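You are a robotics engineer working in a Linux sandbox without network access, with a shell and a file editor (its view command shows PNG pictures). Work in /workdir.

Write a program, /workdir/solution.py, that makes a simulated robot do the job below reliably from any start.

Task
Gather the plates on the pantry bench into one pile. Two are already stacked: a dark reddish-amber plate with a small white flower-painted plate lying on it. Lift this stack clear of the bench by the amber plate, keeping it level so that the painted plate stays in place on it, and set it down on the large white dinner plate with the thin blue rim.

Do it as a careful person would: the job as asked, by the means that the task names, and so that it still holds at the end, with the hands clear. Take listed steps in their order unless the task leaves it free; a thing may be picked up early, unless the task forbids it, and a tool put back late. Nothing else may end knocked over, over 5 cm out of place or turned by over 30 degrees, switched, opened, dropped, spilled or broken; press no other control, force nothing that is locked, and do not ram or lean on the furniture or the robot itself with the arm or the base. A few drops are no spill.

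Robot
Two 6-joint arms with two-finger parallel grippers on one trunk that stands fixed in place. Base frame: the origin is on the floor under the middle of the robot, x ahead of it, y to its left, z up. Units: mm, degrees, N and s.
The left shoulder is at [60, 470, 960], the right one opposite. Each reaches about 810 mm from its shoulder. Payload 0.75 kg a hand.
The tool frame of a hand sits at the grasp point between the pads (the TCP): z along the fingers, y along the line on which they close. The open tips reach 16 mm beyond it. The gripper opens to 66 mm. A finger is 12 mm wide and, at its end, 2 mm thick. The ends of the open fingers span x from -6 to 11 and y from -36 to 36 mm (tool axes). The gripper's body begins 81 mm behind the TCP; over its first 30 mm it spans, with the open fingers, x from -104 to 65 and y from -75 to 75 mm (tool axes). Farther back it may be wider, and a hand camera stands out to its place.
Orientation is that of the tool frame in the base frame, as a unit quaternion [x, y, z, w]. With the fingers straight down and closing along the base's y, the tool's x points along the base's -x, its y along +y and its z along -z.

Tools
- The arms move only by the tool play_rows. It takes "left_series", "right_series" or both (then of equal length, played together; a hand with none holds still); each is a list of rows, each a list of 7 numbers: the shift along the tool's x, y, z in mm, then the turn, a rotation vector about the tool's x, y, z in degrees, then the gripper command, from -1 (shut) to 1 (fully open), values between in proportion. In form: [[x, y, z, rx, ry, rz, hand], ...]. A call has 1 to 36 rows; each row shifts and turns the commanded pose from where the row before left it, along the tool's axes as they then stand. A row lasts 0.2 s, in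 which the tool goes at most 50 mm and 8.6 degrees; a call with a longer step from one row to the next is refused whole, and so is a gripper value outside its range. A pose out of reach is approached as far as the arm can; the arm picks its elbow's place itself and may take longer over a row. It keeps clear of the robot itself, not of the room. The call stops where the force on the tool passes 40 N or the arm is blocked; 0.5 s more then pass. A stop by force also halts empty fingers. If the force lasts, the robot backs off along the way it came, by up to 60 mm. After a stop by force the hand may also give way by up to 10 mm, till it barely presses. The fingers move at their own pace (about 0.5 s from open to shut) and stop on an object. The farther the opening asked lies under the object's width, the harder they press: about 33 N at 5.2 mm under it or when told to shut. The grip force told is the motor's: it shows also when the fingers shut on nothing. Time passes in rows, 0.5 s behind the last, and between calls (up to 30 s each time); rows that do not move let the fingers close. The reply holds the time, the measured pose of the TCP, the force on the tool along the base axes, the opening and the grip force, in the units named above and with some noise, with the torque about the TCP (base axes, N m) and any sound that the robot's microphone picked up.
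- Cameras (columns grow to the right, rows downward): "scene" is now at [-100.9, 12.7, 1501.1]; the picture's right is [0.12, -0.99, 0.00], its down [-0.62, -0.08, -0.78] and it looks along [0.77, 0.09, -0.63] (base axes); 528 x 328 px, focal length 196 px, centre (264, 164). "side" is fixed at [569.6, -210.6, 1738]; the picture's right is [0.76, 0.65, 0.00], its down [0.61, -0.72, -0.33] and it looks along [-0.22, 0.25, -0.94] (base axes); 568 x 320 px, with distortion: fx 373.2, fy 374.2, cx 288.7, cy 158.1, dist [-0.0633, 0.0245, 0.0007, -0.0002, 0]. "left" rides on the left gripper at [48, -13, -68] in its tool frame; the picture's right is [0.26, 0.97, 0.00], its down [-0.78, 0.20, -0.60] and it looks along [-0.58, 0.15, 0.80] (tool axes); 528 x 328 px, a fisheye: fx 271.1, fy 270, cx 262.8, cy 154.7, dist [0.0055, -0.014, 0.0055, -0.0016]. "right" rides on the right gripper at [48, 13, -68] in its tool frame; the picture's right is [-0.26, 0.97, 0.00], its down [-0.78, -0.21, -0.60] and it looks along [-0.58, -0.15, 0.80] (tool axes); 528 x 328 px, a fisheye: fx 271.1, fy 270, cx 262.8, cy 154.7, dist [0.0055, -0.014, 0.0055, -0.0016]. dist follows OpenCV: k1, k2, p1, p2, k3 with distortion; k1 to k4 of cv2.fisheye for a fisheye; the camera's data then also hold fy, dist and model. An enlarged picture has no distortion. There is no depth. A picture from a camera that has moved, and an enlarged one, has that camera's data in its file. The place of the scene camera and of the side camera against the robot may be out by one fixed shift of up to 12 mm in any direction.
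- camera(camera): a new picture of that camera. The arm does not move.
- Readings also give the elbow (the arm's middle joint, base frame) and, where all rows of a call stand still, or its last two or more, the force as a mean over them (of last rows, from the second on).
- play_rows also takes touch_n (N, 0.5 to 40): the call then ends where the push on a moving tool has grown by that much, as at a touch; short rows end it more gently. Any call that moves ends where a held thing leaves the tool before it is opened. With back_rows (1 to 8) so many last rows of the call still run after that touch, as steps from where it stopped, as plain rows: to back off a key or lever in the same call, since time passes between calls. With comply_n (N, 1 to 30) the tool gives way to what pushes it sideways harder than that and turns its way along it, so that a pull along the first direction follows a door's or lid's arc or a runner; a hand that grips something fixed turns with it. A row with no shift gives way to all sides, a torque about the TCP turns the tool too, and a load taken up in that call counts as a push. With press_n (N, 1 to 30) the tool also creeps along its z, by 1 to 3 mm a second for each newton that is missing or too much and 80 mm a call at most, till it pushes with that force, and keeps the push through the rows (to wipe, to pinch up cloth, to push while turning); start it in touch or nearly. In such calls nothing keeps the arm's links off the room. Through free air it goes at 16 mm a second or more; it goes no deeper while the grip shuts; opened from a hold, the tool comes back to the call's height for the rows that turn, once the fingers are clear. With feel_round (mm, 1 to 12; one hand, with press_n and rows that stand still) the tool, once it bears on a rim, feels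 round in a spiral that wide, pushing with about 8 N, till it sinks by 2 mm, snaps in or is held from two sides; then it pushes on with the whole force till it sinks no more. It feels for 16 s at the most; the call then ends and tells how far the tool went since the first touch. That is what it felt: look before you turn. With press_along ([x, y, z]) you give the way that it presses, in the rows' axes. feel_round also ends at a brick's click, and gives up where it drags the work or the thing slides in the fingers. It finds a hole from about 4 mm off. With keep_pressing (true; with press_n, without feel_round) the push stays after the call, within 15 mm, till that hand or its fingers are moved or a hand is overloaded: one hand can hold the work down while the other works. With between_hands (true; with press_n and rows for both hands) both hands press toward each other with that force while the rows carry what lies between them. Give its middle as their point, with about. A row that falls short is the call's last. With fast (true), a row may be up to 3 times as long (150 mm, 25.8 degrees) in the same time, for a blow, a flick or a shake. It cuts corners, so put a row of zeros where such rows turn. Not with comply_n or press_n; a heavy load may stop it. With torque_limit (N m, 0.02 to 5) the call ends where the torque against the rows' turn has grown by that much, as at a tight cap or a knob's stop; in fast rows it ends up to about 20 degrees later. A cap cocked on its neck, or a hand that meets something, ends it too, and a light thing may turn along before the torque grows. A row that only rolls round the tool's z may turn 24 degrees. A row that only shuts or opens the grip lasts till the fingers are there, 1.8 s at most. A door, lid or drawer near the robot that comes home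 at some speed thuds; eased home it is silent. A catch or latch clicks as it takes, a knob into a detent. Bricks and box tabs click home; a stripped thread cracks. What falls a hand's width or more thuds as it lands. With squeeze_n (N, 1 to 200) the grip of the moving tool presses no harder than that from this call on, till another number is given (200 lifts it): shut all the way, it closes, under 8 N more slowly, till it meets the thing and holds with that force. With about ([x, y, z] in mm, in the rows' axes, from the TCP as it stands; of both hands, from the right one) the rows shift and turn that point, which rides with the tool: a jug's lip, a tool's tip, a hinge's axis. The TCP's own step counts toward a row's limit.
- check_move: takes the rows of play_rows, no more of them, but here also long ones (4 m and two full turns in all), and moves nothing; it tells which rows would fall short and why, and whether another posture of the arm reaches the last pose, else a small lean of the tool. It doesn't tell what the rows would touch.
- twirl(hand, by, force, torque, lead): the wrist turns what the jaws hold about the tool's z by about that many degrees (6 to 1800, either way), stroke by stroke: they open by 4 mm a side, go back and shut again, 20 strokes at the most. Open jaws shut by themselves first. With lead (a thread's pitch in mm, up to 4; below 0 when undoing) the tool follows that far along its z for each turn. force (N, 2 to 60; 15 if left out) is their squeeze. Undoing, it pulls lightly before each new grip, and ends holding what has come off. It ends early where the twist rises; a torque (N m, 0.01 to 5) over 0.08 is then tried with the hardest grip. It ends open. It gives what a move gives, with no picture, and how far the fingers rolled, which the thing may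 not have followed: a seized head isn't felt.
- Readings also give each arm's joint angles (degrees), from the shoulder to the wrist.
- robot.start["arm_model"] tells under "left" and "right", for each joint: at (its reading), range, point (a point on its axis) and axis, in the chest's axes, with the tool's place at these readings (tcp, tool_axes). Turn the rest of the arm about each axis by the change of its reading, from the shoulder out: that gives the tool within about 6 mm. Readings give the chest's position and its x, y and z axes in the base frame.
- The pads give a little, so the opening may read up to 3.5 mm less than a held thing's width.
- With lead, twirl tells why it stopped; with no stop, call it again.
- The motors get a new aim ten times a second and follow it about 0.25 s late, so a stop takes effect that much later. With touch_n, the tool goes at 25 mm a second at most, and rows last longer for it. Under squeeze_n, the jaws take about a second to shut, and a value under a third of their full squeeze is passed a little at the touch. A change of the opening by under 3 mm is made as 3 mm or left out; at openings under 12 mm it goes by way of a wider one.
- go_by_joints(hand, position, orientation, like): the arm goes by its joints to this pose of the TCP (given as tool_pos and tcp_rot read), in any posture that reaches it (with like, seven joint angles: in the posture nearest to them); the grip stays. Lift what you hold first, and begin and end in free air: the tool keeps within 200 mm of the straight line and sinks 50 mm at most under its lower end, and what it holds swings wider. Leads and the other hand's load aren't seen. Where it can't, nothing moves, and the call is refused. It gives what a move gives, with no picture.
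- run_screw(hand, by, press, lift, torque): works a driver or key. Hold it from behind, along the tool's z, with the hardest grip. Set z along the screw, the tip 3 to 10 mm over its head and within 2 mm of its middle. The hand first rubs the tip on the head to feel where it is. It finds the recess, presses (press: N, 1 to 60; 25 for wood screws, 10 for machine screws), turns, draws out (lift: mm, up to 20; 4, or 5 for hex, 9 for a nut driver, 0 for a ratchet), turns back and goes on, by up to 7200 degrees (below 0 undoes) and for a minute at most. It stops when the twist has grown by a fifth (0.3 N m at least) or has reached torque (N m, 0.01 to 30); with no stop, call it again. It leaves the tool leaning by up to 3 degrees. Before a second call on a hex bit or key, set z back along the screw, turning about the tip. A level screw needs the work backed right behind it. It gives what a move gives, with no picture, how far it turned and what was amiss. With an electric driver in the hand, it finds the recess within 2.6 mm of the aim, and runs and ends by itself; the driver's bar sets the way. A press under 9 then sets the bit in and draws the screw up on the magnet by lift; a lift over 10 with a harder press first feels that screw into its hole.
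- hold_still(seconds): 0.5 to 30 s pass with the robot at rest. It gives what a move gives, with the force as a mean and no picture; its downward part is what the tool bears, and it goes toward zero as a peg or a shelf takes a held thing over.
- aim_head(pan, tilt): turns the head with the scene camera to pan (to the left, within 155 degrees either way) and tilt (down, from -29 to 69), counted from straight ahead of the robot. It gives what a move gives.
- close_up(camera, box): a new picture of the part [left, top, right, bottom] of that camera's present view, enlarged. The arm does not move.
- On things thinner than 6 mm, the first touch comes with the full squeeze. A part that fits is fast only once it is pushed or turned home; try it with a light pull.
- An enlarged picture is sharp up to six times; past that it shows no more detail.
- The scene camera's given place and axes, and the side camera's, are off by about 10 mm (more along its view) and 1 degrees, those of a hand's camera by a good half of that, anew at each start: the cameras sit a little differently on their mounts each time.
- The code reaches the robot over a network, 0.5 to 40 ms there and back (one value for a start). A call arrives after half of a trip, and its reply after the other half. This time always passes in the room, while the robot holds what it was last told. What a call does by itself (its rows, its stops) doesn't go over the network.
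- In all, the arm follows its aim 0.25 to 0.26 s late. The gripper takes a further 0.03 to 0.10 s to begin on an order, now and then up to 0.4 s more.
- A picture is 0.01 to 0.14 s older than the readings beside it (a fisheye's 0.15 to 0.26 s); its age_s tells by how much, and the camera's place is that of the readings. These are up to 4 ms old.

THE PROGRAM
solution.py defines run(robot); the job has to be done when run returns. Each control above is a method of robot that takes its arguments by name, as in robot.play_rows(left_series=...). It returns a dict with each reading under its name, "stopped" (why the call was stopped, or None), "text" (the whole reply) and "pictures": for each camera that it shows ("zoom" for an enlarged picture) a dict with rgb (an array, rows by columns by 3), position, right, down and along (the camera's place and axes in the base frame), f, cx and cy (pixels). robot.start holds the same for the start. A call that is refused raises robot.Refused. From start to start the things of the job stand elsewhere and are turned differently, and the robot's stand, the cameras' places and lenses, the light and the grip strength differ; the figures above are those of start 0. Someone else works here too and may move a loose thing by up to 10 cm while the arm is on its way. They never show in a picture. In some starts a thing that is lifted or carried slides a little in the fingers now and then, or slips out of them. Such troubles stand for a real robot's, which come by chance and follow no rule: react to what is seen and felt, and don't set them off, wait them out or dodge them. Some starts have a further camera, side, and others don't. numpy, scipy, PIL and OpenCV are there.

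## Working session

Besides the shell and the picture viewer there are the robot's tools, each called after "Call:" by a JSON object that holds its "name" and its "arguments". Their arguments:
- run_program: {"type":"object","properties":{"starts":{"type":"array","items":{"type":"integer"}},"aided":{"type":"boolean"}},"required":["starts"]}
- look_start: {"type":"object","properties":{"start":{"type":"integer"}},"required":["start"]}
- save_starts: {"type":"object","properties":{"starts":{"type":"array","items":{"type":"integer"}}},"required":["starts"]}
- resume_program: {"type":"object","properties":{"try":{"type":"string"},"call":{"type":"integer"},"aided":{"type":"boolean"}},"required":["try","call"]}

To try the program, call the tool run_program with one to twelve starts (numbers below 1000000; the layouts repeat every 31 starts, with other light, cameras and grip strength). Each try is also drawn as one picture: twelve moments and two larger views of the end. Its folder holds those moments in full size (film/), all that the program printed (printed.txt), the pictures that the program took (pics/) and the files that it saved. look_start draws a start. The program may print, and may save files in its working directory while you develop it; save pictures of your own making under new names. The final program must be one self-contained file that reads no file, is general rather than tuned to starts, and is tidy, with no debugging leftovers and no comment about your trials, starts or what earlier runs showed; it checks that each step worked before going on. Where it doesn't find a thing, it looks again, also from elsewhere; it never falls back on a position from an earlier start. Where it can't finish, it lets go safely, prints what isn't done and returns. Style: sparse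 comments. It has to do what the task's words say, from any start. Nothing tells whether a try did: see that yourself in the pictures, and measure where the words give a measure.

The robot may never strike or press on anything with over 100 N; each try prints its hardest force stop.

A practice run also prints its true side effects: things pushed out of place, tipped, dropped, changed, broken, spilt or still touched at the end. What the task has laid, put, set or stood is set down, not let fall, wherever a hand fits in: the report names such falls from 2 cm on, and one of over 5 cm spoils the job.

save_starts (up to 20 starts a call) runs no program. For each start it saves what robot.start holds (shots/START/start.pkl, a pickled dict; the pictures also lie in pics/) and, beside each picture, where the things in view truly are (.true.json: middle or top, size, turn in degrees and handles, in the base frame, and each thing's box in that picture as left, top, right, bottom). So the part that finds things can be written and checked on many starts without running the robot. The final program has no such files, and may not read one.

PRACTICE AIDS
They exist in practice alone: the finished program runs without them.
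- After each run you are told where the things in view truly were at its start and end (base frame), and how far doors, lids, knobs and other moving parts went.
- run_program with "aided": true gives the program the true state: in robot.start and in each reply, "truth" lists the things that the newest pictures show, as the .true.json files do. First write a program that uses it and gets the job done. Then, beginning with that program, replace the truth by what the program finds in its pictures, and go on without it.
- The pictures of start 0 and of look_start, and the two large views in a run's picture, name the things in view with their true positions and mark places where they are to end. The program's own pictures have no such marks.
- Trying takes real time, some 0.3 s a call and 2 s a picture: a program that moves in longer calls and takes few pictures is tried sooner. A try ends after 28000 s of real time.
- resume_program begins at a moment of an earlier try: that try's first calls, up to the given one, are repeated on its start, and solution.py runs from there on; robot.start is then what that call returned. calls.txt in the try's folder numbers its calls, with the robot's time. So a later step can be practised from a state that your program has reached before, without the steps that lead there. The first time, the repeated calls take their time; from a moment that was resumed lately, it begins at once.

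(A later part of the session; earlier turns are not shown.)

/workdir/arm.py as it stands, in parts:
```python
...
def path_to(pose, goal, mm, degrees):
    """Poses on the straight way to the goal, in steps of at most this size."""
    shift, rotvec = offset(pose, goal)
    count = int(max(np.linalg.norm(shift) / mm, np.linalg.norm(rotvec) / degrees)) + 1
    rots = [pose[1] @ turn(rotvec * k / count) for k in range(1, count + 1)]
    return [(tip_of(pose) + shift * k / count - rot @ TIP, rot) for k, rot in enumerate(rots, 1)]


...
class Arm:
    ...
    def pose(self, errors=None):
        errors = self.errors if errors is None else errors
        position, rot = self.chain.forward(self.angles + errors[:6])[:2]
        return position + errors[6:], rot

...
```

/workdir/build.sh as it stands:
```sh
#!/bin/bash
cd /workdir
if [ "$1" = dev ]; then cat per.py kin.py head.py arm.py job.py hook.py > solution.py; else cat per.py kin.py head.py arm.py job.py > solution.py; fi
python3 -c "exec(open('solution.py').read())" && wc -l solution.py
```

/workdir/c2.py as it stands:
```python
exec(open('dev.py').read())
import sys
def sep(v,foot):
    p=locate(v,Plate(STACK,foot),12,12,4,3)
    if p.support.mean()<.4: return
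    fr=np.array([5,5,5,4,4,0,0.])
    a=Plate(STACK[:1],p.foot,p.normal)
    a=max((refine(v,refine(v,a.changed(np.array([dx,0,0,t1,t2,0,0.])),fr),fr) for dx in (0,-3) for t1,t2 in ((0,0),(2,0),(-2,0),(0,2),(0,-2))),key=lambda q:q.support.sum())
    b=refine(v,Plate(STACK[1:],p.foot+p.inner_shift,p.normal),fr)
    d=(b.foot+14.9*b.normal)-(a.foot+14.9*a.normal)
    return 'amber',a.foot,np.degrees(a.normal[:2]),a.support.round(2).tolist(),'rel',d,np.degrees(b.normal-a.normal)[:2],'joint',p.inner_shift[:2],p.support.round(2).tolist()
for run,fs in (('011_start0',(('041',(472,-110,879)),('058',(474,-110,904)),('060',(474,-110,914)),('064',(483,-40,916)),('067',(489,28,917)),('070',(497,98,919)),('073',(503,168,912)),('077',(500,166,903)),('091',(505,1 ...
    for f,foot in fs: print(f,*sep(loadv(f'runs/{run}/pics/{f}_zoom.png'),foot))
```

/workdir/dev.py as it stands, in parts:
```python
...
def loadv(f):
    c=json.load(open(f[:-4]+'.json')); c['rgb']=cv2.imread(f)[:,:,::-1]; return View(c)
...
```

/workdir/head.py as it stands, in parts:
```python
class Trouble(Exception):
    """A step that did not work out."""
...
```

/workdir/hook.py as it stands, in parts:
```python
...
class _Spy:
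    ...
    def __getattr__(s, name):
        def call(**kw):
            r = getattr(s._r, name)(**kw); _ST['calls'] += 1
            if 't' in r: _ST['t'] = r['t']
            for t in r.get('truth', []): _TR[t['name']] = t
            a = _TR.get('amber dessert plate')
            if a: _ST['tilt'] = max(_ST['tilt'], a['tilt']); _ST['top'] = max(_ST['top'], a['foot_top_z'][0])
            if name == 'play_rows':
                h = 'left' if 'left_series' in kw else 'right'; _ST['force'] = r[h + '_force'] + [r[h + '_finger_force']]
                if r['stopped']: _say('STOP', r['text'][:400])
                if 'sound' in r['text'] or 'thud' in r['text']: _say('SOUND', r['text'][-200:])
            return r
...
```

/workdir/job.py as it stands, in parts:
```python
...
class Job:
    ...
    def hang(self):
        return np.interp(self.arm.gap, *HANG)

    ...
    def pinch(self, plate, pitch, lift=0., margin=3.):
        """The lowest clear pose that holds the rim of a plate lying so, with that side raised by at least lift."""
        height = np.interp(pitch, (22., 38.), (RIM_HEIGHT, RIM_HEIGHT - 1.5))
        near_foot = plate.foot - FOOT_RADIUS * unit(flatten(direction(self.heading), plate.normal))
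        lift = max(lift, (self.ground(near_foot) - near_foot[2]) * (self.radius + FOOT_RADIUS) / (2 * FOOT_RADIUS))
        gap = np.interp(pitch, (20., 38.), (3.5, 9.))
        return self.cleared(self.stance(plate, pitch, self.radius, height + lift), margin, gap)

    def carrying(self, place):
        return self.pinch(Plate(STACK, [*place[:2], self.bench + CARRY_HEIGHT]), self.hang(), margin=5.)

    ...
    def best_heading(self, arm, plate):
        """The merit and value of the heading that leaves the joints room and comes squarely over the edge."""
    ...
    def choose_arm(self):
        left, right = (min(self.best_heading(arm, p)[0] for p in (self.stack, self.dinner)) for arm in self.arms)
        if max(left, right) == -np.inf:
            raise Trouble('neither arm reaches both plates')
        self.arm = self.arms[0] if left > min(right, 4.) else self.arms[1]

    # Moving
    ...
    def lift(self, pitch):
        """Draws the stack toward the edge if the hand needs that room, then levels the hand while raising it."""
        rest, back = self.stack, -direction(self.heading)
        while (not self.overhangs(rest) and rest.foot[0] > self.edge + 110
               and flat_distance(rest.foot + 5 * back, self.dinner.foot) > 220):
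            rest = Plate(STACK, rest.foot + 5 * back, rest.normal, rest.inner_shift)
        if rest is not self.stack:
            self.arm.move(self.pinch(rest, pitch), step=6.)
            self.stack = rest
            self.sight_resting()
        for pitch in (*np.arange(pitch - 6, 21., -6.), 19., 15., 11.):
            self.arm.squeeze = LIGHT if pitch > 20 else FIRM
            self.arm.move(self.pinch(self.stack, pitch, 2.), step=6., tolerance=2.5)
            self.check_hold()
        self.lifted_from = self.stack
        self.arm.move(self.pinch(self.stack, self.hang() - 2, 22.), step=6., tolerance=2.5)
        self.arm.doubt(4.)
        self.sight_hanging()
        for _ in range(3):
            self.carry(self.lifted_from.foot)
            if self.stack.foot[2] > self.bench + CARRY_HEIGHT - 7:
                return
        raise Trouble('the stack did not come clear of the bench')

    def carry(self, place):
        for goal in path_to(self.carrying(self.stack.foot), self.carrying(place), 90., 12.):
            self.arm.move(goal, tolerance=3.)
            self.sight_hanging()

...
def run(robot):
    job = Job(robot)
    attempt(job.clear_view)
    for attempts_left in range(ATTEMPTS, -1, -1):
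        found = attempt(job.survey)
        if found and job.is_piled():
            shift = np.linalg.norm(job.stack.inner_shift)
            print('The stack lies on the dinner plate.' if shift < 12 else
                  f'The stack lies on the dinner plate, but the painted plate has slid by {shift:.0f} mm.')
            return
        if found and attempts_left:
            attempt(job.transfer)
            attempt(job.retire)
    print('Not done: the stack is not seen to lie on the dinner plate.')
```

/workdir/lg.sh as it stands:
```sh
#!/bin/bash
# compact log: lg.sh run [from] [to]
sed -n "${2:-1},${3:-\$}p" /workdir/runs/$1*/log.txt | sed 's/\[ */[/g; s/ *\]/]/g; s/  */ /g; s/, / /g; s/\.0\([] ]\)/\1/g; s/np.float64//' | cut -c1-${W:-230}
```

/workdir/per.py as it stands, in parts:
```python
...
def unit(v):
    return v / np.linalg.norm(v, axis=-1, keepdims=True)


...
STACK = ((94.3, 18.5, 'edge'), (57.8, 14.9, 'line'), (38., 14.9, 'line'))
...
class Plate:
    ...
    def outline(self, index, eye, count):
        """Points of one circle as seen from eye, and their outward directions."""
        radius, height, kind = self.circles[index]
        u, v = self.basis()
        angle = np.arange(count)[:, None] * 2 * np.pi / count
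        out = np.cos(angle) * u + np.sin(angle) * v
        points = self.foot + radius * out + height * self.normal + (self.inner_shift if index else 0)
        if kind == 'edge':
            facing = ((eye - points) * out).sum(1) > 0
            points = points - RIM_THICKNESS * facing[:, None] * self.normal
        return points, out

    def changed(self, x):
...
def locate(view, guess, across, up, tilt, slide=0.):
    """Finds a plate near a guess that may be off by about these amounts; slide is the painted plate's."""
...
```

```bash
cd /workdir && cat > c3.py <<'EOF'
src=open('c2.py').read(); exec(src[:src.index('for run,fs')])
import re
for run in sorted(glob.glob('runs/0*_start*')):
    if run[5:8] in('003','007'): continue
    fs=sorted(glob.glob(run+'/pics/*zoom.png'))[-6:]
    for f in fs[::-1]:
        v=loadv(f)
        if v.pic['f']<700: continue
        c=v.position+v.axes[2]*0
        d=unit(np.array([(v.width/2-v.pic['cx'])/v.pic['f'],(v.height/2-v.pic['cy'])/v.pic['f'],1])@v.axes); foot=v.position+d*(895-v.position[2])/d[2]-[0,0,12]
        r=sep(v,foot)
        if r: print(f[5:],*r); break
EOF
python3 c3.py
```

```text
006_start1/pics/086_zoom.png amber [411.1  25.2 882.5] [-0.7  0.2] [0.84] rel [ 0.6  0.1 -0.5] [-0.   0.1] joint [0.1 0.1] [0.84, 1.0, 1.0]
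008_start1/pics/095_zoom.png amber [407.9 273.4 886.9] [-0.6  0.1] [0.72] rel [0.5 0.  0.2] [-0.7  0.1] joint [1.5 0.2] [0.56, 0.92, 1.0]
009_start1/pics/101_zoom.png amber [422.7 266.8 884.2] [0.3 1.1] [0.74] rel [-0.3 -0.5 -0.1] [0.2 0.7] joint [-0.7 -1. ] [0.52, 0.87, 1.0]
010_start0/pics/161_zoom.png amber [541.5 162.7 881.9] [0.2 0.5] [0.94] rel [ 0.2  0.2 -1. ] [0.9 0.3] joint [0.5 0.2] [0.54, 1.0, 1.0]
010_start13/pics/249_zoom.png amber [513.3 -98.5 871.3] [ 0.6 -0.4] [1.0] rel [ 1.2 -0.2 -1.2] [-0.   0.1] joint [0. 0.] [1.0, 1.0, 1.0]
010_start27/pics/110_zoom.png amber [464.1 325.6 902.6] [-1.1 -0.6] [0.92] rel [ 0.9 -0.1 -0.7] [-0.1  0.5] joint [ 0.2 -0.7] [0.9, 1.0, 1.0]
011_start0/pics/121_zoom.png amber [560.2 160.7 881.8] [0.1 0.6] [0.9] rel [-0.  -1.5 -0.8] [0.9 1.7] joint [-1.8 -2.5] [0.9, 0.48, 0.62]
011_start13/pics/123_zoom.png amber [428.2 175.5 878.1] [ 0.5 -0.4] [0.94] rel [ 1.   0.3 -0.8] [-0.1  0.1] joint [0.3 0. ] [0.95, 1.0, 1.0]
011_start19/pics/385_zoom.png amber [ 377.8 -215.7  880.9] [ 0.3 -0.4] [0.99] rel [ 3.3 -0.7 -0.7] [-2.3  0.5] joint [ 5.6 -1.3] [0.5, 1.0, 1.0]
```

```bash
cd /workdir && cat > ed.py <<'EOF'
def sub(f,a,b,n=1):
    s=open(f).read(); assert s.count(a)>=1,(f,a); open(f,'w').write(s.replace(a,b) if n==0 else s.replace(a,b,n))
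EOF
python3 - <<'EOF'
exec(open('ed.py').read())
sub('per.py',"""        points = self.foot + radius * out + height * self.normal + (self.inner_shift if index else 0)
""","""        points = self.foot + radius * out + height * self.normal
        if index:
            # The painted plate rocks as it slides: its leading side rides up.
            lean = self.inner_shift / np.hypot(60., 10 * np.linalg.norm(self.inner_shift))
            points = points + self.inner_shift + radius * (out @ lean)[:, None] * self.normal
""")
sub('job.py',"""        left, right = (min(self.best_heading(arm, p)[0] for p in (self.stack, self.dinner)) for arm in self.arms)
        if max(left, right) == -np.inf:
            raise Trouble('neither arm reaches both plates')
        self.arm = self.arms[0] if left > min(right, 4.) else self.arms[1]
""","""        merits = [min(self.best_heading(arm, p)[0] for p in (self.stack, self.dinner)) for arm in self.arms]
        if max(merits) == -np.inf:
            raise Trouble('neither arm reaches both plates')
        self.arm = self.arms[np.argmax(merits)]
""")
sub('job.py',"self.pinch(self.stack, self.hang() - 2, 22.)","self.pinch(self.stack, self.hang(), 24.)")
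sub('job.py',"""        for goal in path_to(self.carrying(self.stack.foot), self.carrying(place), 90., 12.):
""","""        for goal in path_to(self.arm.pose(), self.carrying(place), 90., 12.):
""")
sub('hook.py',"""D{d and d['centre'][:2]}\"""","""D{d and d['centre'][:2]} P{_pp()}\"""")
sub('hook.py',"def _tr():","""def _pp():
    a, p = _TR.get('amber dessert plate'), _TR.get('painted plate')
    return p and int(np.hypot(*(np.array(p['centre']) - a['centre'])[:2]))
def _tr():""")
EOF
cat > c4.py <<'EOF'
exec(open('dev.py').read())
for f,foot in (('011_start0/pics/060',(474,-105,914)),('011_start0/pics/070',(497,103,919)),('011_start0/pics/104',(565,164,884)),('011_start0/pics/121',(560,160,884)),('011_start19/pics/385',(377,-215,881))):
    v=loadv(f'runs/{f}_zoom.png')
    p=locate(v,Plate(STACK,foot),10,10,4,1); print(f,p.foot,np.degrees(p.normal[:2]),p.inner_shift,np.round(p.support,2).tolist())
EOF
python3 c4.py; ./build.sh dev
```

```text
011_start0/pics/060 [ 471.1 -110.2  914.8] [-0.2  0.4] [-1.4  0.1  0. ] [0.89, 1.0, 1.0]
011_start0/pics/070 [492.7  96.5 917.9] [-1.5 -0.1] [-1.8 -1.1 -0. ] [0.85, 1.0, 1.0]
011_start0/pics/104 [561.4 161.3 882.3] [1.4 0.2] [-1.  -1.8 -0. ] [0.68, 0.72, 0.74]
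011_start0/pics/121 [561.  160.9 881.2] [0.1 0.6] [-1.  -1.8  0. ] [0.85, 1.0, 1.0]
011_start19/pics/385 [ 378.1 -215.8  880.6] [ 0.3 -0.4] [ 2.7 -0.4  0. ] [0.99, 1.0, 1.0]
960 solution.py
```

Call:
{"name": "run_program", "arguments": {"starts": [2,4,5,7,15,16,19,22], "aided": true}}

```text
start 2: the program ran to its end; ended at 116 s after 91 calls; force stops 0; side effects: none; picture: runs/012_start2/film.png
truly, at the start (base frame, mm): amber dessert plate middle [448.0, 10.0, 891.0], turned 90.0 degrees; dinner plate middle [428.0, 276.0, 892.0], turned 177.0 degrees; lid middle [400.0, -550.0, 1004.0], turned -90.0 degrees; lid middle [400.0, -700.0, 1004.0], turned -90.0 degrees; screw jar of lentils middle [400.0, -550.0, 944.0], turned -90.0 degrees; screw jar of chickpeas middle [400.0, -700.0, 944.0], turned -90.0 degrees; clay wine jug middle [400.0, 531.0, 945.0], turned -90.0 degrees; lid middle [400.0, -850.0, 1004.0], turned -90.0 degrees; screw jar of rice middle [400.0, -850.0, 944.0], turned -90.0 degrees; scale needle middle [664.0, -700.0, 985.0], turned to 0.0 degrees (shut -20.0, open 320.0); meat mincer crank middle [593.0, 600.0, 1022.0], turned to 0.0 degrees (shut 0.0, open 360.0); burger press ram middle [730.0, 250.0, 1045.0], slid to 0.0 (shut 0.0, open 85.0); beaker of coffee beans middle [468.0, -300.0, 923.0], turned -90.0 degrees; scale pan middle [730.0, -700.0, 1132.0], slid to 0.0 (shut -1.0, open 21.0); painted plate middle [448.0, 10.0, 891.0], turned 90.0 degrees; burger press lever middle [760.0, 201.0, 1230.0], turned to 0.0 degrees (shut 0.0, open 100.0)
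truly, at the end (base frame, mm): amber dessert plate middle [428.0, 278.0, 896.0], turned 90.0 degrees; dinner plate middle [428.0, 276.0, 892.0], turned 177.0 degrees; lid middle [400.0, -550.0, 1004.0], turned -90.0 degrees; clay wine jug middle [400.0, 531.0, 945.0], turned -90.0 degrees; screw jar of lentils middle [400.0, -550.0, 944.0], turned -90.0 degrees; lid middle [400.0, -700.0, 1004.0], turned -90.0 degrees; beaker of coffee beans middle [468.0, -300.0, 923.0], turned -90.0 degrees; painted plate middle [429.0, 278.0, 896.0], turned 89.0 degrees; screw jar of chickpeas middle [400.0, -700.0, 944.0], turned -90.0 degrees; meat mincer crank middle [593.0, 600.0, 1022.0], turned to 0.0 degrees (shut 0.0, open 360.0); coffee mill crank middle [593.0, -250.0, 1022.0], turned to 0.0 degrees (shut 0.0, open 360.0)
truly, parts that move: scale needle turns from -20 (shut) to 320 (open) degrees: 0 at the start, 0 to 0 on the way, 0 at the end; meat mincer crank turns from 0 (shut) to 360 (open) degrees: 0 at the start, 0 to 0 on the way, 0 at the end; burger press ram slides from 0 (shut) to 85 (open) mm: 0 at the start, 0 to 0 on the way, 0 at the end; scale pan slides from -1 (shut) to 21 (open) mm: 0 at the start, 0 to 0 on the way, 0 at the end; burger press lever turns from 0 (shut) to 100 (open) degrees: 0 at the start, 0 to 0 on the way, 0 at the end; coffee mill crank turns from 0 (shut) to 360 (open) degrees: 0 at the start, 0 to 0 on the way, 0 at the end
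The stack lies on the dinner plate.
{'tilt': 7, 'calls': 91, 'top': 917.0, 't': 114.0, 'seen_tilt': 6.0}

start 4: the program ran to its end; ended at 132 s after 100 calls; force stops 0; side effects: none; picture: runs/012_start4/film.png
truly, at the start (base frame, mm): amber dessert plate middle [450.0, -155.0, 891.0], turned 90.0 degrees; dinner plate middle [474.0, 147.0, 892.0], turned 176.0 degrees; painted plate middle [450.0, -155.0, 891.0], turned 90.0 degrees; coffee mill crank middle [643.0, -300.0, 1022.0], turned to 0.0 degrees (shut 0.0, open 360.0); beaker of coffee beans middle [470.0, -465.0, 923.0], turned -90.0 degrees; clay wine jug middle [450.0, 481.0, 945.0], turned -90.0 degrees
truly, at the end (base frame, mm): amber dessert plate middle [479.0, 147.0, 896.0], turned 110.0 degrees; dinner plate middle [473.0, 147.0, 892.0], turned 176.0 degrees; lid middle [450.0, -600.0, 1004.0], turned -90.0 degrees; clay wine jug middle [450.0, 481.0, 945.0], turned -90.0 degrees; beaker of coffee beans middle [470.0, -465.0, 923.0], turned -90.0 degrees; screw jar of lentils middle [450.0, -600.0, 944.0], turned -90.0 degrees; lid middle [450.0, -750.0, 1004.0], turned -90.0 degrees; meat mincer crank middle [643.0, 550.0, 1022.0], turned to 0.0 degrees (shut 0.0, open 360.0); wine cask tap middle [110.0, 725.0, 912.0], turned to 0.0 degrees (shut 0.0, open 90.0); coffee mill crank middle [643.0, -300.0, 1022.0], turned to 0.0 degrees (shut 0.0, open 360.0); steel oil can middle [450.0, 733.0, 943.0], turned -90.0 degrees; screw jar of chickpeas middle [450.0, -750.0, 944.0], turned -90.0 degrees; painted plate middle [479.0, 148.0, 896.0], turned 110.0 degrees
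truly, parts that move: coffee mill crank turns from 0 (shut) to 360 (open) degrees: 0 at the start, 0 to 0 on the way, 0 at the end; meat mincer crank turns from 0 (shut) to 360 (open) degrees: 0 at the start, 0 to 0 on the way, 0 at the end; wine cask tap turns from 0 (shut) to 90 (open) degrees: 0 at the start, 0 to 0 on the way, 0 at the end; burger press ram slides from 0 (shut) to 85 (open) mm: 0 at the start, 0 to 0 on the way, 0 at the end
The stack lies on the dinner plate.
{'tilt': 10, 'calls': 100, 'top': 919.0, 't': 130.3, 'seen_tilt': 8.3}

start 5: the program ran to its end; ended at 135 s after 103 calls; force stops 0; side effects: none; picture: runs/012_start5/film.png
truly, at the start (base frame, mm): amber dessert plate middle [480.0, -40.0, 891.0], turned 90.0 degrees; dinner plate middle [387.0, 232.0, 892.0], turned -164.0 degrees; lid middle [400.0, -600.0, 1004.0], turned -90.0 degrees; lid middle [400.0, -750.0, 1004.0], turned -90.0 degrees; screw jar of lentils middle [400.0, -600.0, 944.0], turned -90.0 degrees; screw jar of chickpeas middle [400.0, -750.0, 944.0], turned -90.0 degrees; lid middle [400.0, -900.0, 1004.0], turned -90.0 degrees; clay wine jug middle [400.0, 482.0, 945.0], turned -90.0 degrees; screw jar of rice middle [400.0, -900.0, 944.0], turned -90.0 degrees; scale needle middle [664.0, -750.0, 985.0], turned to 0.0 degrees (shut -20.0, open 320.0); beaker of coffee beans middle [500.0, -350.0, 923.0], turned -90.0 degrees; meat mincer crank middle [593.0, 550.0, 1022.0], turned to 0.0 degrees (shut 0.0, open 360.0); scale pan middle [730.0, -750.0, 1132.0], slid to 0.0 (shut -1.0, open 21.0); burger press ram middle [730.0, 200.0, 1045.0], slid to 0.0 (shut 0.0, open 85.0); painted plate middle [480.0, -40.0, 891.0],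 turned 90.0 degrees; coffee mill crank middle [593.0, -300.0, 1022.0], turned to 0.0 degrees (shut 0.0, open 360.0)
truly, at the end (base frame, mm): amber dessert plate middle [388.0, 232.0, 896.0], turned 86.0 degrees; dinner plate middle [387.0, 232.0, 892.0], turned -164.0 degrees; clay wine jug middle [400.0, 482.0, 945.0], turned -90.0 degrees; lid middle [400.0, -600.0, 1004.0], turned -90.0 degrees; screw jar of lentils middle [400.0, -600.0, 944.0], turned -90.0 degrees; painted plate middle [389.0, 232.0, 896.0], turned 86.0 degrees; beaker of coffee beans middle [500.0, -350.0, 923.0], turned -90.0 degrees; meat mincer crank middle [593.0, 550.0, 1022.0], turned to 0.0 degrees (shut 0.0, open 360.0); coffee mill crank middle [593.0, -300.0, 1022.0], turned to 0.0 degrees (shut 0.0, open 360.0); lid middle [400.0, -750.0, 1004.0], turned -90.0 degrees; steel oil can middle [400.0, 734.0, 943.0], turned -90.0 degrees; screw jar of chickpeas middle [400.0, -750.0, 944.0], turned -90.0 degrees
truly, parts that move: scale needle turns from -20 (shut) to 320 (open) degrees: 0 at the start, 0 to 0 on the way, 0 at the end; meat mincer crank turns from 0 (shut) to 360 (open) degrees: 0 at the start, 0 to 0 on the way, 0 at the end; scale pan slides from -1 (shut) to 21 (open) mm: 0 at the start, 0 to 0 on the way, 0 at the end; burger press ram slides from 0 (shut) to 85 (open) mm: 0 at the start, 0 to 0 on the way, 0 at the end; coffee mill crank turns from 0 (shut) to 360 (open) degrees: 0 at the start, 0 to 0 on the way, 0 at the end; wine cask tap turns from 0 (shut) to 90 (open) degrees: 0 at the start, 0 to 0 on the way, 0 at the end
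The stack lies on the dinner plate.
{'tilt': 6, 'calls': 103, 'top': 918.0, 't': 132.9, 'seen_tilt': 3.8}

start 7: the program ran to its end; ended at 116 s after 89 calls; force stops 0; side effects: none; picture: runs/012_start7/film.png
truly, at the start (base frame, mm): amber dessert plate middle [354.0, -40.0, 891.0], turned 90.0 degrees; dinner plate middle [399.0, 253.0, 892.0], turned -18.0 degrees; painted plate middle [354.0, -40.0, 891.0], turned 90.0 degrees; clay wine jug middle [400.0, 481.0, 945.0], turned -90.0 degrees; beaker of coffee beans middle [374.0, -350.0, 923.0], turned -90.0 degrees; coffee mill crank middle [593.0, -300.0, 1022.0], turned to 0.0 degrees (shut 0.0, open 360.0); meat mincer crank middle [593.0, 550.0, 1022.0], turned to 0.0 degrees (shut 0.0, open 360.0); burger press ram middle [730.0, 200.0, 1045.0], slid to 0.0 (shut 0.0, open 85.0)
truly, at the end (base frame, mm): amber dessert plate middle [401.0, 254.0, 896.0], turned 100.0 degrees; dinner plate middle [399.0, 253.0, 892.0], turned -18.0 degrees; clay wine jug middle [400.0, 481.0, 945.0], turned -90.0 degrees; lid middle [400.0, -600.0, 1004.0], turned -90.0 degrees; beaker of coffee beans middle [374.0, -350.0, 923.0], turned -90.0 degrees; screw jar of lentils middle [400.0, -600.0, 944.0], turned -90.0 degrees; painted plate middle [401.0, 254.0, 896.0], turned 100.0 degrees; meat mincer crank middle [593.0, 550.0, 1022.0], turned to 0.0 degrees (shut 0.0, open 360.0); lid middle [400.0, -750.0, 1004.0], turned -90.0 degrees; coffee mill crank middle [593.0, -300.0, 1022.0], turned to 0.0 degrees (shut 0.0, open 360.0); screw jar of chickpeas middle [400.0, -750.0, 944.0], turned -90.0 degrees; steel oil can middle [400.0, 733.0, 943.0], turned -90.0 degrees
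truly, parts that move: coffee mill crank turns from 0 (shut) to 360 (open) degrees: 0 at the start, 0 to 0 on the way, 0 at the end; meat mincer crank turns from 0 (shut) to 360 (open) degrees: 0 at the start, 0 to 0 on the way, 0 at the end; burger press ram slides from 0 (shut) to 85 (open) mm: 0 at the start, 0 to 0 on the way, 0 at the end; wine cask tap turns from 0 (shut) to 90 (open) degrees: 0 at the start, 0 to 0 on the way, 0 at the end
The stack lies on the dinner plate.
{'tilt': 8, 'calls': 89, 'top': 916.0, 't': 114.4, 'seen_tilt': 5.9}

start 15: the program ran to its end; ended at 126 s after 96 calls; force stops 0; side effects: none; picture: runs/012_start15/film.png
truly, at the start (base frame, mm): amber dessert plate middle [547.0, -40.0, 891.0], turned 90.0 degrees; dinner plate middle [475.0, 240.0, 892.0], turned 148.0 degrees; lid middle [450.0, -600.0, 1004.0], turned -90.0 degrees; lid middle [450.0, -750.0, 1004.0], turned -90.0 degrees; screw jar of lentils middle [450.0, -600.0, 944.0], turned -90.0 degrees; screw jar of chickpeas middle [450.0, -750.0, 944.0], turned -90.0 degrees; lid middle [450.0, -900.0, 1004.0], turned -90.0 degrees; screw jar of rice middle [450.0, -900.0, 944.0], turned -90.0 degrees; clay wine jug middle [450.0, 481.0, 945.0], turned -90.0 degrees; scale needle middle [714.0, -750.0, 985.0], turned to 0.0 degrees (shut -20.0, open 320.0); painted plate middle [547.0, -40.0, 891.0], turned 90.0 degrees; beaker of coffee beans middle [567.0, -350.0, 923.0], turned -90.0 degrees; scale pan middle [780.0, -750.0, 1132.0], slid to 0.0 (shut -1.0, open 21.0); burger press ram middle [780.0, 200.0, 1045.0], slid to 0.0 (shut 0.0, open 85.0); meat mincer crank middle [643.0, 550.0, 1022.0], turned to 0.0 degrees (shut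 0.0, open 360.0)
truly, at the end (base frame, mm): amber dessert plate middle [477.0, 242.0, 896.0], turned 99.0 degrees; dinner plate middle [475.0, 240.0, 892.0], turned 148.0 degrees; clay wine jug middle [450.0, 481.0, 945.0], turned -90.0 degrees; lid middle [450.0, -600.0, 1004.0], turned -90.0 degrees; screw jar of lentils middle [450.0, -600.0, 944.0], turned -90.0 degrees; painted plate middle [477.0, 242.0, 896.0], turned 98.0 degrees; beaker of coffee beans middle [567.0, -350.0, 923.0], turned -90.0 degrees; lid middle [450.0, -750.0, 1004.0], turned -90.0 degrees; wine cask tap middle [110.0, 725.0, 912.0], turned to 0.0 degrees (shut 0.0, open 90.0); meat mincer crank middle [643.0, 550.0, 1022.0], turned to 0.0 degrees (shut 0.0, open 360.0); steel oil can middle [450.0, 733.0, 943.0], turned -90.0 degrees; coffee mill crank middle [643.0, -300.0, 1022.0], turned to 0.0 degrees (shut 0.0, open 360.0); screw jar of chickpeas middle [450.0, -750.0, 944.0], turned -90.0 degrees
truly, parts that move: scale needle turns from -20 (shut) to 320 (open) degrees: 0 at the start, 0 to 0 on the way, 0 at the end; scale pan slides from -1 (shut) to 21 (open) mm: 0 at the start, 0 to 0 on the way, 0 at the end; burger press ram slides from 0 (shut) to 85 (open) mm: 0 at the start, 0 to 0 on the way, 0 at the end; meat mincer crank turns from 0 (shut) to 360 (open) degrees: 0 at the start, 0 to 0 on the way, 0 at the end; wine cask tap turns from 0 (shut) to 90 (open) degrees: 0 at the start, 0 to 0 on the way, 0 at the end; coffee mill crank turns from 0 (shut) to 360 (open) degrees: 0 at the start, 0 to 0 on the way, 0 at the end
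The stack lies on the dinner plate.
{'tilt': 8, 'calls': 96, 'top': 919.0, 't': 123.8, 'seen_tilt': 5.9}

start 16: the program ran to its end; ended at 145 s after 111 calls; force stops 0; side effects: none; picture: runs/012_start16/film.png
truly, at the start (base frame, mm): amber dessert plate middle [522.0, 10.0, 891.0], turned 90.0 degrees; dinner plate middle [444.0, 251.0, 892.0], turned 176.0 degrees; lid middle [400.0, -700.0, 1004.0], turned -90.0 degrees; lid middle [400.0, -550.0, 1004.0], turned -90.0 degrees; screw jar of chickpeas middle [400.0, -700.0, 944.0], turned -90.0 degrees; screw jar of lentils middle [400.0, -550.0, 944.0], turned -90.0 degrees; lid middle [400.0, -850.0, 1004.0], turned -90.0 degrees; screw jar of rice middle [400.0, -850.0, 944.0], turned -90.0 degrees; scale needle middle [664.0, -700.0, 985.0], turned to 0.0 degrees (shut -20.0, open 320.0); painted plate middle [522.0, 10.0, 891.0], turned 90.0 degrees; clay wine jug middle [400.0, 531.0, 945.0], turned -90.0 degrees; scale pan middle [730.0, -700.0, 1132.0], slid to 0.0 (shut -1.0, open 21.0); burger press ram middle [730.0, 250.0, 1045.0], slid to 0.0 (shut 0.0, open 85.0); beaker of coffee beans middle [542.0, -300.0, 923.0], turned -90.0 degrees; coffee mill crank middle [593.0, -250.0, 1022.0], turned to 0.0 degrees (shut 0.0, open 360.0); meat mincer crank middle [593.0, 600.0, 1022.0], turned to 0.0 degrees (shut 0.0, open 360.0)
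truly, at the end (base frame, mm): amber dessert plate middle [445.0, 252.0, 896.0], turned 86.0 degrees; dinner plate middle [444.0, 251.0, 892.0], turned 176.0 degrees; lid middle [400.0, -550.0, 1004.0], turned -90.0 degrees; clay wine jug middle [400.0, 531.0, 945.0], turned -90.0 degrees; screw jar of lentils middle [400.0, -550.0, 944.0], turned -90.0 degrees; lid middle [400.0, -700.0, 1004.0], turned -90.0 degrees; painted plate middle [445.0, 252.0, 896.0], turned 86.0 degrees; meat mincer crank middle [593.0, 600.0, 1022.0], turned to 0.0 degrees (shut 0.0, open 360.0); screw jar of chickpeas middle [400.0, -700.0, 944.0], turned -90.0 degrees; beaker of coffee beans middle [542.0, -300.0, 923.0], turned -90.0 degrees; coffee mill crank middle [593.0, -250.0, 1022.0], turned to 0.0 degrees (shut 0.0, open 360.0); steel oil can middle [400.0, 783.0, 943.0], turned -90.0 degrees
truly, parts that move: scale needle turns from -20 (shut) to 320 (open) degrees: 0 at the start, 0 to 0 on the way, 0 at the end; scale pan slides from -1 (shut) to 21 (open) mm: 0 at the start, 0 to 0 on the way, 0 at the end; burger press ram slides from 0 (shut) to 85 (open) mm: 0 at the start, 0 to 0 on the way, 0 at the end; coffee mill crank turns from 0 (shut) to 360 (open) degrees: 0 at the start, 0 to 0 on the way, 0 at the end; meat mincer crank turns from 0 (shut) to 360 (open) degrees: 0 at the start, 0 to 0 on the way, 0 at the end
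The stack lies on the dinner plate.
{'tilt': 8, 'calls': 111, 'top': 922.0, 't': 142.9, 'seen_tilt': 8.4}

start 19: the program ran to its end; ended at 120 s after 93 calls; force stops 0; side effects: none; picture: runs/012_start19/film.png
truly, at the start (base frame, mm): amber dessert plate middle [400.0, -236.0, 891.0], turned 90.0 degrees; dinner plate middle [466.0, 53.0, 892.0], turned 58.0 degrees; painted plate middle [400.0, -236.0, 891.0], turned 90.0 degrees; coffee mill crank middle [593.0, -350.0, 1022.0], turned to 0.0 degrees (shut 0.0, open 360.0); beaker of coffee beans middle [420.0, -546.0, 923.0], turned -90.0 degrees; clay wine jug middle [400.0, 431.0, 945.0], turned -90.0 degrees; lid middle [400.0, -650.0, 1004.0], turned -90.0 degrees; screw jar of lentils middle [400.0, -650.0, 944.0], turned -90.0 degrees
truly, at the end (base frame, mm): amber dessert plate middle [463.0, 51.0, 896.0], turned 91.0 degrees; dinner plate middle [463.0, 53.0, 892.0], turned 59.0 degrees; clay wine jug middle [400.0, 431.0, 945.0], turned -90.0 degrees; lid middle [400.0, -650.0, 1004.0], turned -90.0 degrees; beaker of coffee beans middle [420.0, -546.0, 923.0], turned -90.0 degrees; screw jar of lentils middle [400.0, -650.0, 944.0], turned -90.0 degrees; coffee mill crank middle [593.0, -350.0, 1022.0], turned to 0.0 degrees (shut 0.0, open 360.0); meat mincer crank middle [593.0, 500.0, 1022.0], turned to 0.0 degrees (shut 0.0, open 360.0); steel oil can middle [400.0, 683.0, 943.0], turned -90.0 degrees; wine cask tap middle [60.0, 675.0, 912.0], turned to 0.0 degrees (shut 0.0, open 90.0); lid middle [400.0, -800.0, 1004.0], turned -90.0 degrees; screw jar of chickpeas middle [400.0, -800.0, 944.0], turned -90.0 degrees
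truly, parts that move: coffee mill crank turns from 0 (shut) to 360 (open) degrees: 0 at the start, 0 to 0 on the way, 0 at the end; meat mincer crank turns from 0 (shut) to 360 (open) degrees: 0 at the start, 0 to 0 on the way, 0 at the end; wine cask tap turns from 0 (shut) to 90 (open) degrees: 0 at the start, 0 to 0 on the way, 0 at the end; burger press ram slides from 0 (shut) to 85 (open) mm: 0 at the start, 0 to 0 on the way, 0 at the end
The stack lies on the dinner plate.
{'tilt': 7, 'calls': 93, 'top': 916.0, 't': 118.0, 'seen_tilt': 6.3}

start 22: the program ran to its end; ended at 130 s after 95 calls; force stops 0; side effects: none; picture: runs/012_start22/film.png
truly, at the start (base frame, mm): amber dessert plate middle [400.0, -186.0, 891.0], turned 90.0 degrees; dinner plate middle [416.0, 167.0, 892.0], turned -8.0 degrees; painted plate middle [400.0, -186.0, 891.0], turned 90.0 degrees; coffee mill crank middle [593.0, -300.0, 1022.0], turned to 0.0 degrees (shut 0.0, open 360.0); beaker of coffee beans middle [420.0, -496.0, 923.0], turned -90.0 degrees; clay wine jug middle [400.0, 481.0, 945.0], turned -90.0 degrees
truly, at the end (base frame, mm): amber dessert plate middle [408.0, 166.0, 896.0], turned 112.0 degrees; dinner plate middle [417.0, 167.0, 892.0], turned -8.0 degrees; clay wine jug middle [400.0, 481.0, 945.0], turned -90.0 degrees; lid middle [400.0, -600.0, 1004.0], turned -90.0 degrees; beaker of coffee beans middle [420.0, -496.0, 923.0], turned -90.0 degrees; screw jar of lentils middle [400.0, -600.0, 944.0], turned -90.0 degrees; meat mincer crank middle [593.0, 550.0, 1022.0], turned to 0.0 degrees (shut 0.0, open 360.0); coffee mill crank middle [593.0, -300.0, 1022.0], turned to 0.0 degrees (shut 0.0, open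 360.0); lid middle [400.0, -750.0, 1004.0], turned -90.0 degrees; painted plate middle [409.0, 166.0, 896.0], turned 112.0 degrees; steel oil can middle [400.0, 733.0, 943.0], turned -90.0 degrees; screw jar of chickpeas middle [400.0, -750.0, 944.0], turned -90.0 degrees
truly, parts that move: coffee mill crank turns from 0 (shut) to 360 (open) degrees: 0 at the start, 0 to 0 on the way, 0 at the end; meat mincer crank turns from 0 (shut) to 360 (open) degrees: 0 at the start, 0 to 0 on the way, 0 at the end; burger press ram slides from 0 (shut) to 85 (open) mm: 0 at the start, 0 to 0 on the way, 0 at the end
The stack lies on the dinner plate.
{'tilt': 12, 'calls': 95, 'top': 919.0, 't': 128.6, 'seen_tilt': 3.3}
```

```bash
cd /workdir && cat > tl.sh <<'EOF'
#!/bin/bash
# short log from the grasp on
./lg.sh $1 | awk '/== grasp/{f=1} f' | sed -E 's/err \[[^]]*\]//; s/droop \[[^]]*\]//; s/edge .*//; s/(miss \[[^]]*\]) \[[^]]*\]/\1/; s/goal //; s/sup \[\] //' | sed -n "${2:-1},${3:-\$}p"
EOF
chmod +x tl.sh; sed -i 's/cut -c1-${W:-230}/cut -c1-${W:-300}/' lg.sh; ./tl.sh 012_start22; ./tl.sh 012_start4 1 40
```

```text
== grasp 27 heading -0 
 36 move x1 [318.9 -196. 893.1] p19 miss [-0.3 -0.5 -0.2] gap 4.3 F [2.6 2.4 -4.4 23.7]  T[399 -186 892] 1 879 D[416 167] P0
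 37 move x1 [318.9 -196. 893.1] p15 miss [0.3 -0.2 1.7] gap 4.1 F [-0.2 -2.8 -2.9 23.7]  T[398 -187 891] 0 880 D[416 167] P0
 38 move x1 [318.9 -196. 896.6] p11 miss [1.6 -0.9 1.4] gap 4.1 F [1 -0.2 -2.8 22.8]  T[397 -186 898] 2 882 D[416 167] P0
 40 move x2 [318.9 -195.9 915.1] p10 miss [0.4 1. 1.3] gap 4.1 F [-2.5 -4.3 -5.5 23.1]  T[398 -188 917] 3 901 D[416 167] P0
 41 LOOK r74 h13.5 p10.1 fix [-1.5 -0.7 -0.6] [-2.6 -0.2 0.1] [0.92 1 1] stack [391.5 -198.1 903.9] [-3.3 -0.] [0.1 -0.1]  T[398 -188 917] 3 901 D[416 167] P0
 42 move x1 [318.9 -196. 928.2] p10 miss [1.8 0.4 0.8] gap 4.1 F [0.1 -0.6 -7.4 22.8]  T[397 -186 929] 1 917 D[416 167] P0
 43 LOOK r74 h13.5 p10.1 fix [-0.9 0.6 1.] [-0.5 0.3 0.2] [0.87 1 1] stack [390.1 -195.7 915.6] [-0.6 -0.1] [0. -0.]  T[397 -186 929] 1 917 D[416 167] P0
== lift None heading -0 
 45 move x1 [317.3 -117.9 928.3] p10 miss [-0.9 0.5 1.9] gap 4.1 F [-0.7 7.6 -7 23.4]  T[399 -99 930] 0 918 D[416 167] P0
 46 LOOK r74 h13.5 p10.1 fix [0.7 1.6 2.9] [-0.4 0.1 0.2] [0.86 1 1] stack [392.6 -108.6 916.1] [-0.2 0.1] [0.1 -0.]  T[399 -99 930] 0 918 D[416 167] P0
 47 move x1 [318.5 -40.1 928.3] p10 miss [-0.1 1.7 0.7] gap 4.1 F [0.2 -3.4 -3.6 23.4]  T[398 -15 931] 0 919 D[416 167] P0
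 48 LOOK r74 h13.5 p10.1 fix [0.8 1. 2.5] [-0.2 -0. 0.1] [0.86 1 1] stack [391.7 -24.8 916.9] [-0.2 0.1] [0.1 -0.]  T[398 -15 931] 0 919 D[416 167] P0
 49 move x1 [319.6 37.8 928.2] p10 miss [-0.1 0.6 2.9] gap 4.1 F [-0.3 -2.2 -4.8 23.8]  T[396 72 929] 0 917 D[416 167] P0
 50 LOOK r74 h13.5 p10.1 fix [-0.1 1.1 2.9] [-0.2 0.2 0.1] [0.82 1 1] stack [389.6 62.4 914.8] [-0.1 0.2] [0.1 -0.]  T[396 72 929] 0 917 D[416 167] P0
 51 move x1 [320.7 115.6 928.2] p10 miss [-0.4 2.1 0.5] gap 4.1 F [-0.3 -2.5 -1.9 23.3]  T[394 157 931] 0 919 D[416 167] P0
 52 LOOK r74 h13.5 p10.1 fix [-0.4 1.8 2.2] [-0.2 0.4 0.] [0.78 1 1] stack [387.6 147. 916.7] [-0.1 -0.2] [0.1 -0.]  T[394 157 931] 0 919 D[416 167] P0
 57 move x4 [320.8 115.7 914.2] p10 miss [-0.4 0. 1.7] gap 4.3 F [2.5 17 -7.3 23.4]  T[394 157 913] 0 902 D[416 167] P0
 58 LOOK r74 h13.5 p9.7 fix [-0.1 0.2 0.4] [-0.1 0. 0.1] [0.86 1 1] stack [387.9 147.3 899.3] [-0. 0.3] [0.1 -0.]  T[394 157 913] 0 902 D[416 167] P0
 60 move x2 [320.8 115.7 909.4] p12 miss [-0.1 0.5 0.1] gap 4.3 F [1.6 10.8 -6.9 23.7]  T[394 157 908] 2 892 D[416 167] P0
 61 move x1 [320.8 115.7 908.3] p16 miss [-1.9 0.9 -0.9] gap 4.3 F [0.6 4.7 -4.4 23.6]  T[394 157 903] 6 881 D[416 167] P0
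 64 move x3 [320.8 115.7 906.7] p22 miss [-0.3 -0. -2.4] gap 4.1 F [1.5 2.6 -4.4 13.1]  T[391 159 903] 8 878 D[416 167] P0
 67 move x3 [320.8 115.7 905.4] p30 miss [1. -0.5 -0.3] gap 5.4 F [-0.3 -1.2 -0.7 14.3]  T[390 159 903] 8 879 D[416 167] P0
 hand blind
== deliver None heading 25 
 72 move x2 [315.2 117.5 906.5] p38 miss [0.7 -0.5 1.7] gap 7.3 F [-1.2 -11.3 -3.3 14.1]  T[386 161 905] 10 877 D[416 167] P1
 76 move x4 [324.3 120.3 903.3] p38 miss [-0.9 0.6 -1.6] gap 7.3 F [-2.5 -10.4 -2 14.4]  T[397 163 904] 9 877 D[416 167] P1
 77 move x1 [333.4 123.1 901.1] p38 miss [1.3 -1. 0.5] gap 8.1 F [3 16.1 2.4 12.7]  T[405 168 903] 8 879 D[417 167] P1
 78 move x1 [342.5 125.8 898.7] p38 miss [0.1 0.8 1.9] gap 8.6 F [-1.9 -3.9 -1.3 14.3]  T[416 169 903] 6 881 D[417 167] P1
 hand blind
== centre None heading 25 
 86 move x4 [344.5 126. 899.7] p38 miss [-0.7 1.3 4.2] gap 15.9 F [5.7 21.2 -3.2 1.1]  T[419 170 900] 4 881 D[417 167] P1
 87 move x1 [330.9 119.7 905.1] p38 miss [2.5 -0.4 -1.5] gap 15.9 F [-0.6 1.9 -3.7 0.5]  T[409 166 902] 7 879 D[417 167] P2
 89 move x2 [303.7 107. 915.9] p38 miss [-0.7 -0.3 -0.4] gap 15.7 F [-2.3 -11.2 -1.7 0.1]  T[408 166 896] 0 885 D[417 167] P1
 90 move x1 [299.1 104.9 1067.7] p38 miss [1.9 0.3 0.9] gap 15.7 F [-0.1 0.3 -1.7 0.1]  T[408 166 896] 0 885 D[417 167] P1
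== withdraw None heading 25 
== survey None heading 25 
== grasp 27 heading -0 
 37 move x1 [371.5 -155. 882.7] p19 miss [1.1 1. 0.1] gap 4.1 F [-2.3 -2.1 -3.7 22.1]  T[448 -156 892] 1 879 D[474 147] P0
 38 move x1 [371.5 -155. 882.7] p15 miss [0.4 -0.5 1.4] gap 4 F [1.5 4.1 -4.7 21.4]  T[449 -155 891] 0 880 D[474 147] P0
 39 move x1 [371.5 -155. 886.7] p11 miss [0.3 0.3 2.2] gap 4.1 F [0.5 0.3 -3.1 21.6]  T[449 -156 896] 1 883 D[474 147] P1
 42 move x3 [371.5 -155. 904.7] p10 miss [-0.9 -2.3 0.1] gap 4.1 F [0.3 2.1 -7.4 22.3]  T[450 -155 917] 3 901 D[474 147] P0
 43 LOOK r74 h13.5 p10.1 fix [-0.2 -1.6 -1.2] [-2. -0.5 0.2] [0.88 1 1] stack [446.6 -155. 893.2] [-2.6 -0.4] [-0. 0.]  T[450 -155 917] 3 901 D[474 147] P0
 44 move x1 [371.5 -155. 917.7] p10 miss [0.7 0.2 0.] gap 4.1 F [0.8 2.8 -5.6 22.2]  T[448 -154 929] 0 917 D[474 147] P0
 45 LOOK r74 h13.5 p10.1 fix [-0.4 1.1 0.4] [-0.2 0.2 0.2] [0.87 1 1] stack [444.2 -154. 904.4] [0.1 -0.3] [-0. 0.]  T[448 -154 929] 0 917 D[474 147] P0
== lift None heading -0 
 48 move x2 [372.8 -64.9 917.9] p10 miss [0.3 -0.2 1.5] gap 4.3 F [0.6 6 -6 22.5]  T[450 -55 930] 0 918 D[474 147] P0
 49 LOOK r74 h13.5 p9.7 fix [-0.3 0.1 3.6] [-0.4 0.3 0.1] [0.85 1 1] stack [445.5 -55.5 906.3] [0.3 -0.3] [-0.1 0.]  T[450 -55 930] 0 918 D[474 147] P0
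 51 move x2 [375.2 24.1 917.8] p10 miss [0. 0.6 0.2] gap 4.3 F [-0.7 -7 -3.4 22.4]  T[452 42 931] 0 919 D[474 147] P0
 52 LOOK r74 h13.5 p9.7 fix [0.6 1.4 3.3] [-0.2 0.1 0.2] [0.82 1 1] stack [447.8 42.2 906.9] [0.4 0.] [-0. 0.]  T[452 42 931] 0 919 D[474 147] P0
 53 move x1 [377.7 113.2 917.7] p10 miss [0.5 -0.2 1.8] gap 4.3 F [0.7 4.2 -3.7 22.5]  T[450 141 928] 1 916 D[474 147] P0
 54 LOOK r74 h13.5 p9.7 fix [0.1 2.2 1.5] [-0.1 0.3 0.1] [0.8 1 1] stack [446.6 141.5 903.3] [0.4 -0.] [0. 0.]  T[450 141 928] 1 916 D[474 147] P0
 59 move x4 [377.7 113.1 903.7] p10 miss [-0.3 0.3 -0.7] gap 4.5 F [-2.1 -6.4 -2.1 22.7]  T[451 138 915] 1 903 D[474 147] P0
 60 LOOK r74 h13.5 p9.3 fix [0.3 -0.3 -0.2] [-0.1 -0.1 -0.1] [0.88 1 1] stack [447.8 137.7 890.3] [0.1 0.5] [-0. -0.]  T[451 138 915] 1 903 D[474 147] P0
 61 move x1 [377.7 113.1 898.9] p12 miss [0.3 -0.3 2.4] gap 4.5 F [0.6 6.1 -4.9 22.8]  T[450 140 905] 3 889 D[474 147] P0
 64 move x3 [377.7 113.1 897.8] p16 miss [-0.7 -0.3 -0.8] gap 4.1 F [-2 -2.6 -5.2 21.5]  T[449 140 905] 5 886 D[474 147] P0
 68 move x4 [377.7 113.1 896.2] p22 miss [-0.1 0.8 0.5] gap 4.1 F [2.9 4.1 -5.1 13]  T[447 140 902] 7 880 D[474 147] P1
 72 move x4 [377.7 113.1 894.9] p30 miss [0.1 -2.7 -2.3] gap 5.2 F [3.4 9.7 1.8 13.6]  T[447 143 904] 8 879 D[474 147] P0
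 75 LOOK r73.6 h13.3 p22.5 fix [-2.7 5.1 5.4] [0.9 0.7 0.7] sup [0.21 0.12 0.51] [0.83 0.82 0.73] stack [442. 142.3 878.9] [7.9 2.5] [0.1 0.]  T[447 143 904] 9 879 D[474 147] P0
== deliver None heading 20 
 79 move x4 [372.7 117.1 895.8] p38 miss [0.2 -0.1 -1.3] gap 7.9 F [2.6 10.9 1.8 13]  T[446 141 902] 7 879 D[474 147] P1
 81 move x2 [382. 118.5 892.6] p38 miss [1.7 -0.6 0.7] gap 9 F [-1.6 -5 -1.7 14.3]  T[455 143 900] 4 881 D[474 147] P1
 82 move x1 [391.2 120. 890.5] p38 miss [0.1 0.9 -0.8] gap 9 F [1.6 7.5 2 13.7]  T[465 143 900] 4 882 D[474 147] P1
 83 move x1 [400.5 121.4 888.2] p38 miss [-1.2 0.4 -1.6] gap 9.2 F [5.5 12.6 1.2 13.9]  T[476 146 899] 4 882 D[474 147] P1
 86 LOOK r73.7 h11.3 p33.8 fix [0.1 0.4 1.2] [-0.1 0.3 0.1] sup [0.24 0.23 0.69] [0.8 0.79 0.71] stack [470.8 145.3 875.2] [3.4 1.4] [0.5 0.4]  T[476 146 899] 4 882 D[474 147] P1
== centre None heading 20 
 90 move x3 [403.9 122.2 893.9] p37 miss [-1.3 -0.7 -1.2] gap 16.4 F [5.3 14.1 0.6 0.7]  T[480 147 899] 4 882 D[474 147] P1
 93 move x3 [389.9 116.9 899.3] p37 miss [0.3 -0.6 1.] gap 16 F [1.7 0.2 -2 0]  T[479 147 896] 0 885 D[473 147] P1
 94 move x1 [361.8 106.5 910.1] p37 miss [0.1 -0.1 -1.4] gap 16 F [-2 -1.2 -0.4 0]  T[479 147 896] 0 885 D[473 147] P1
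 95 move x1 [357.1 104.7 1057.5] p37 miss [0.8 -1.7 0.5] gap 16 F [5.3 23.4 8.6 0]  T[479 147 896] 0 885 D[473 147] P1
== withdraw None heading 20 
== survey None heading 20 
```

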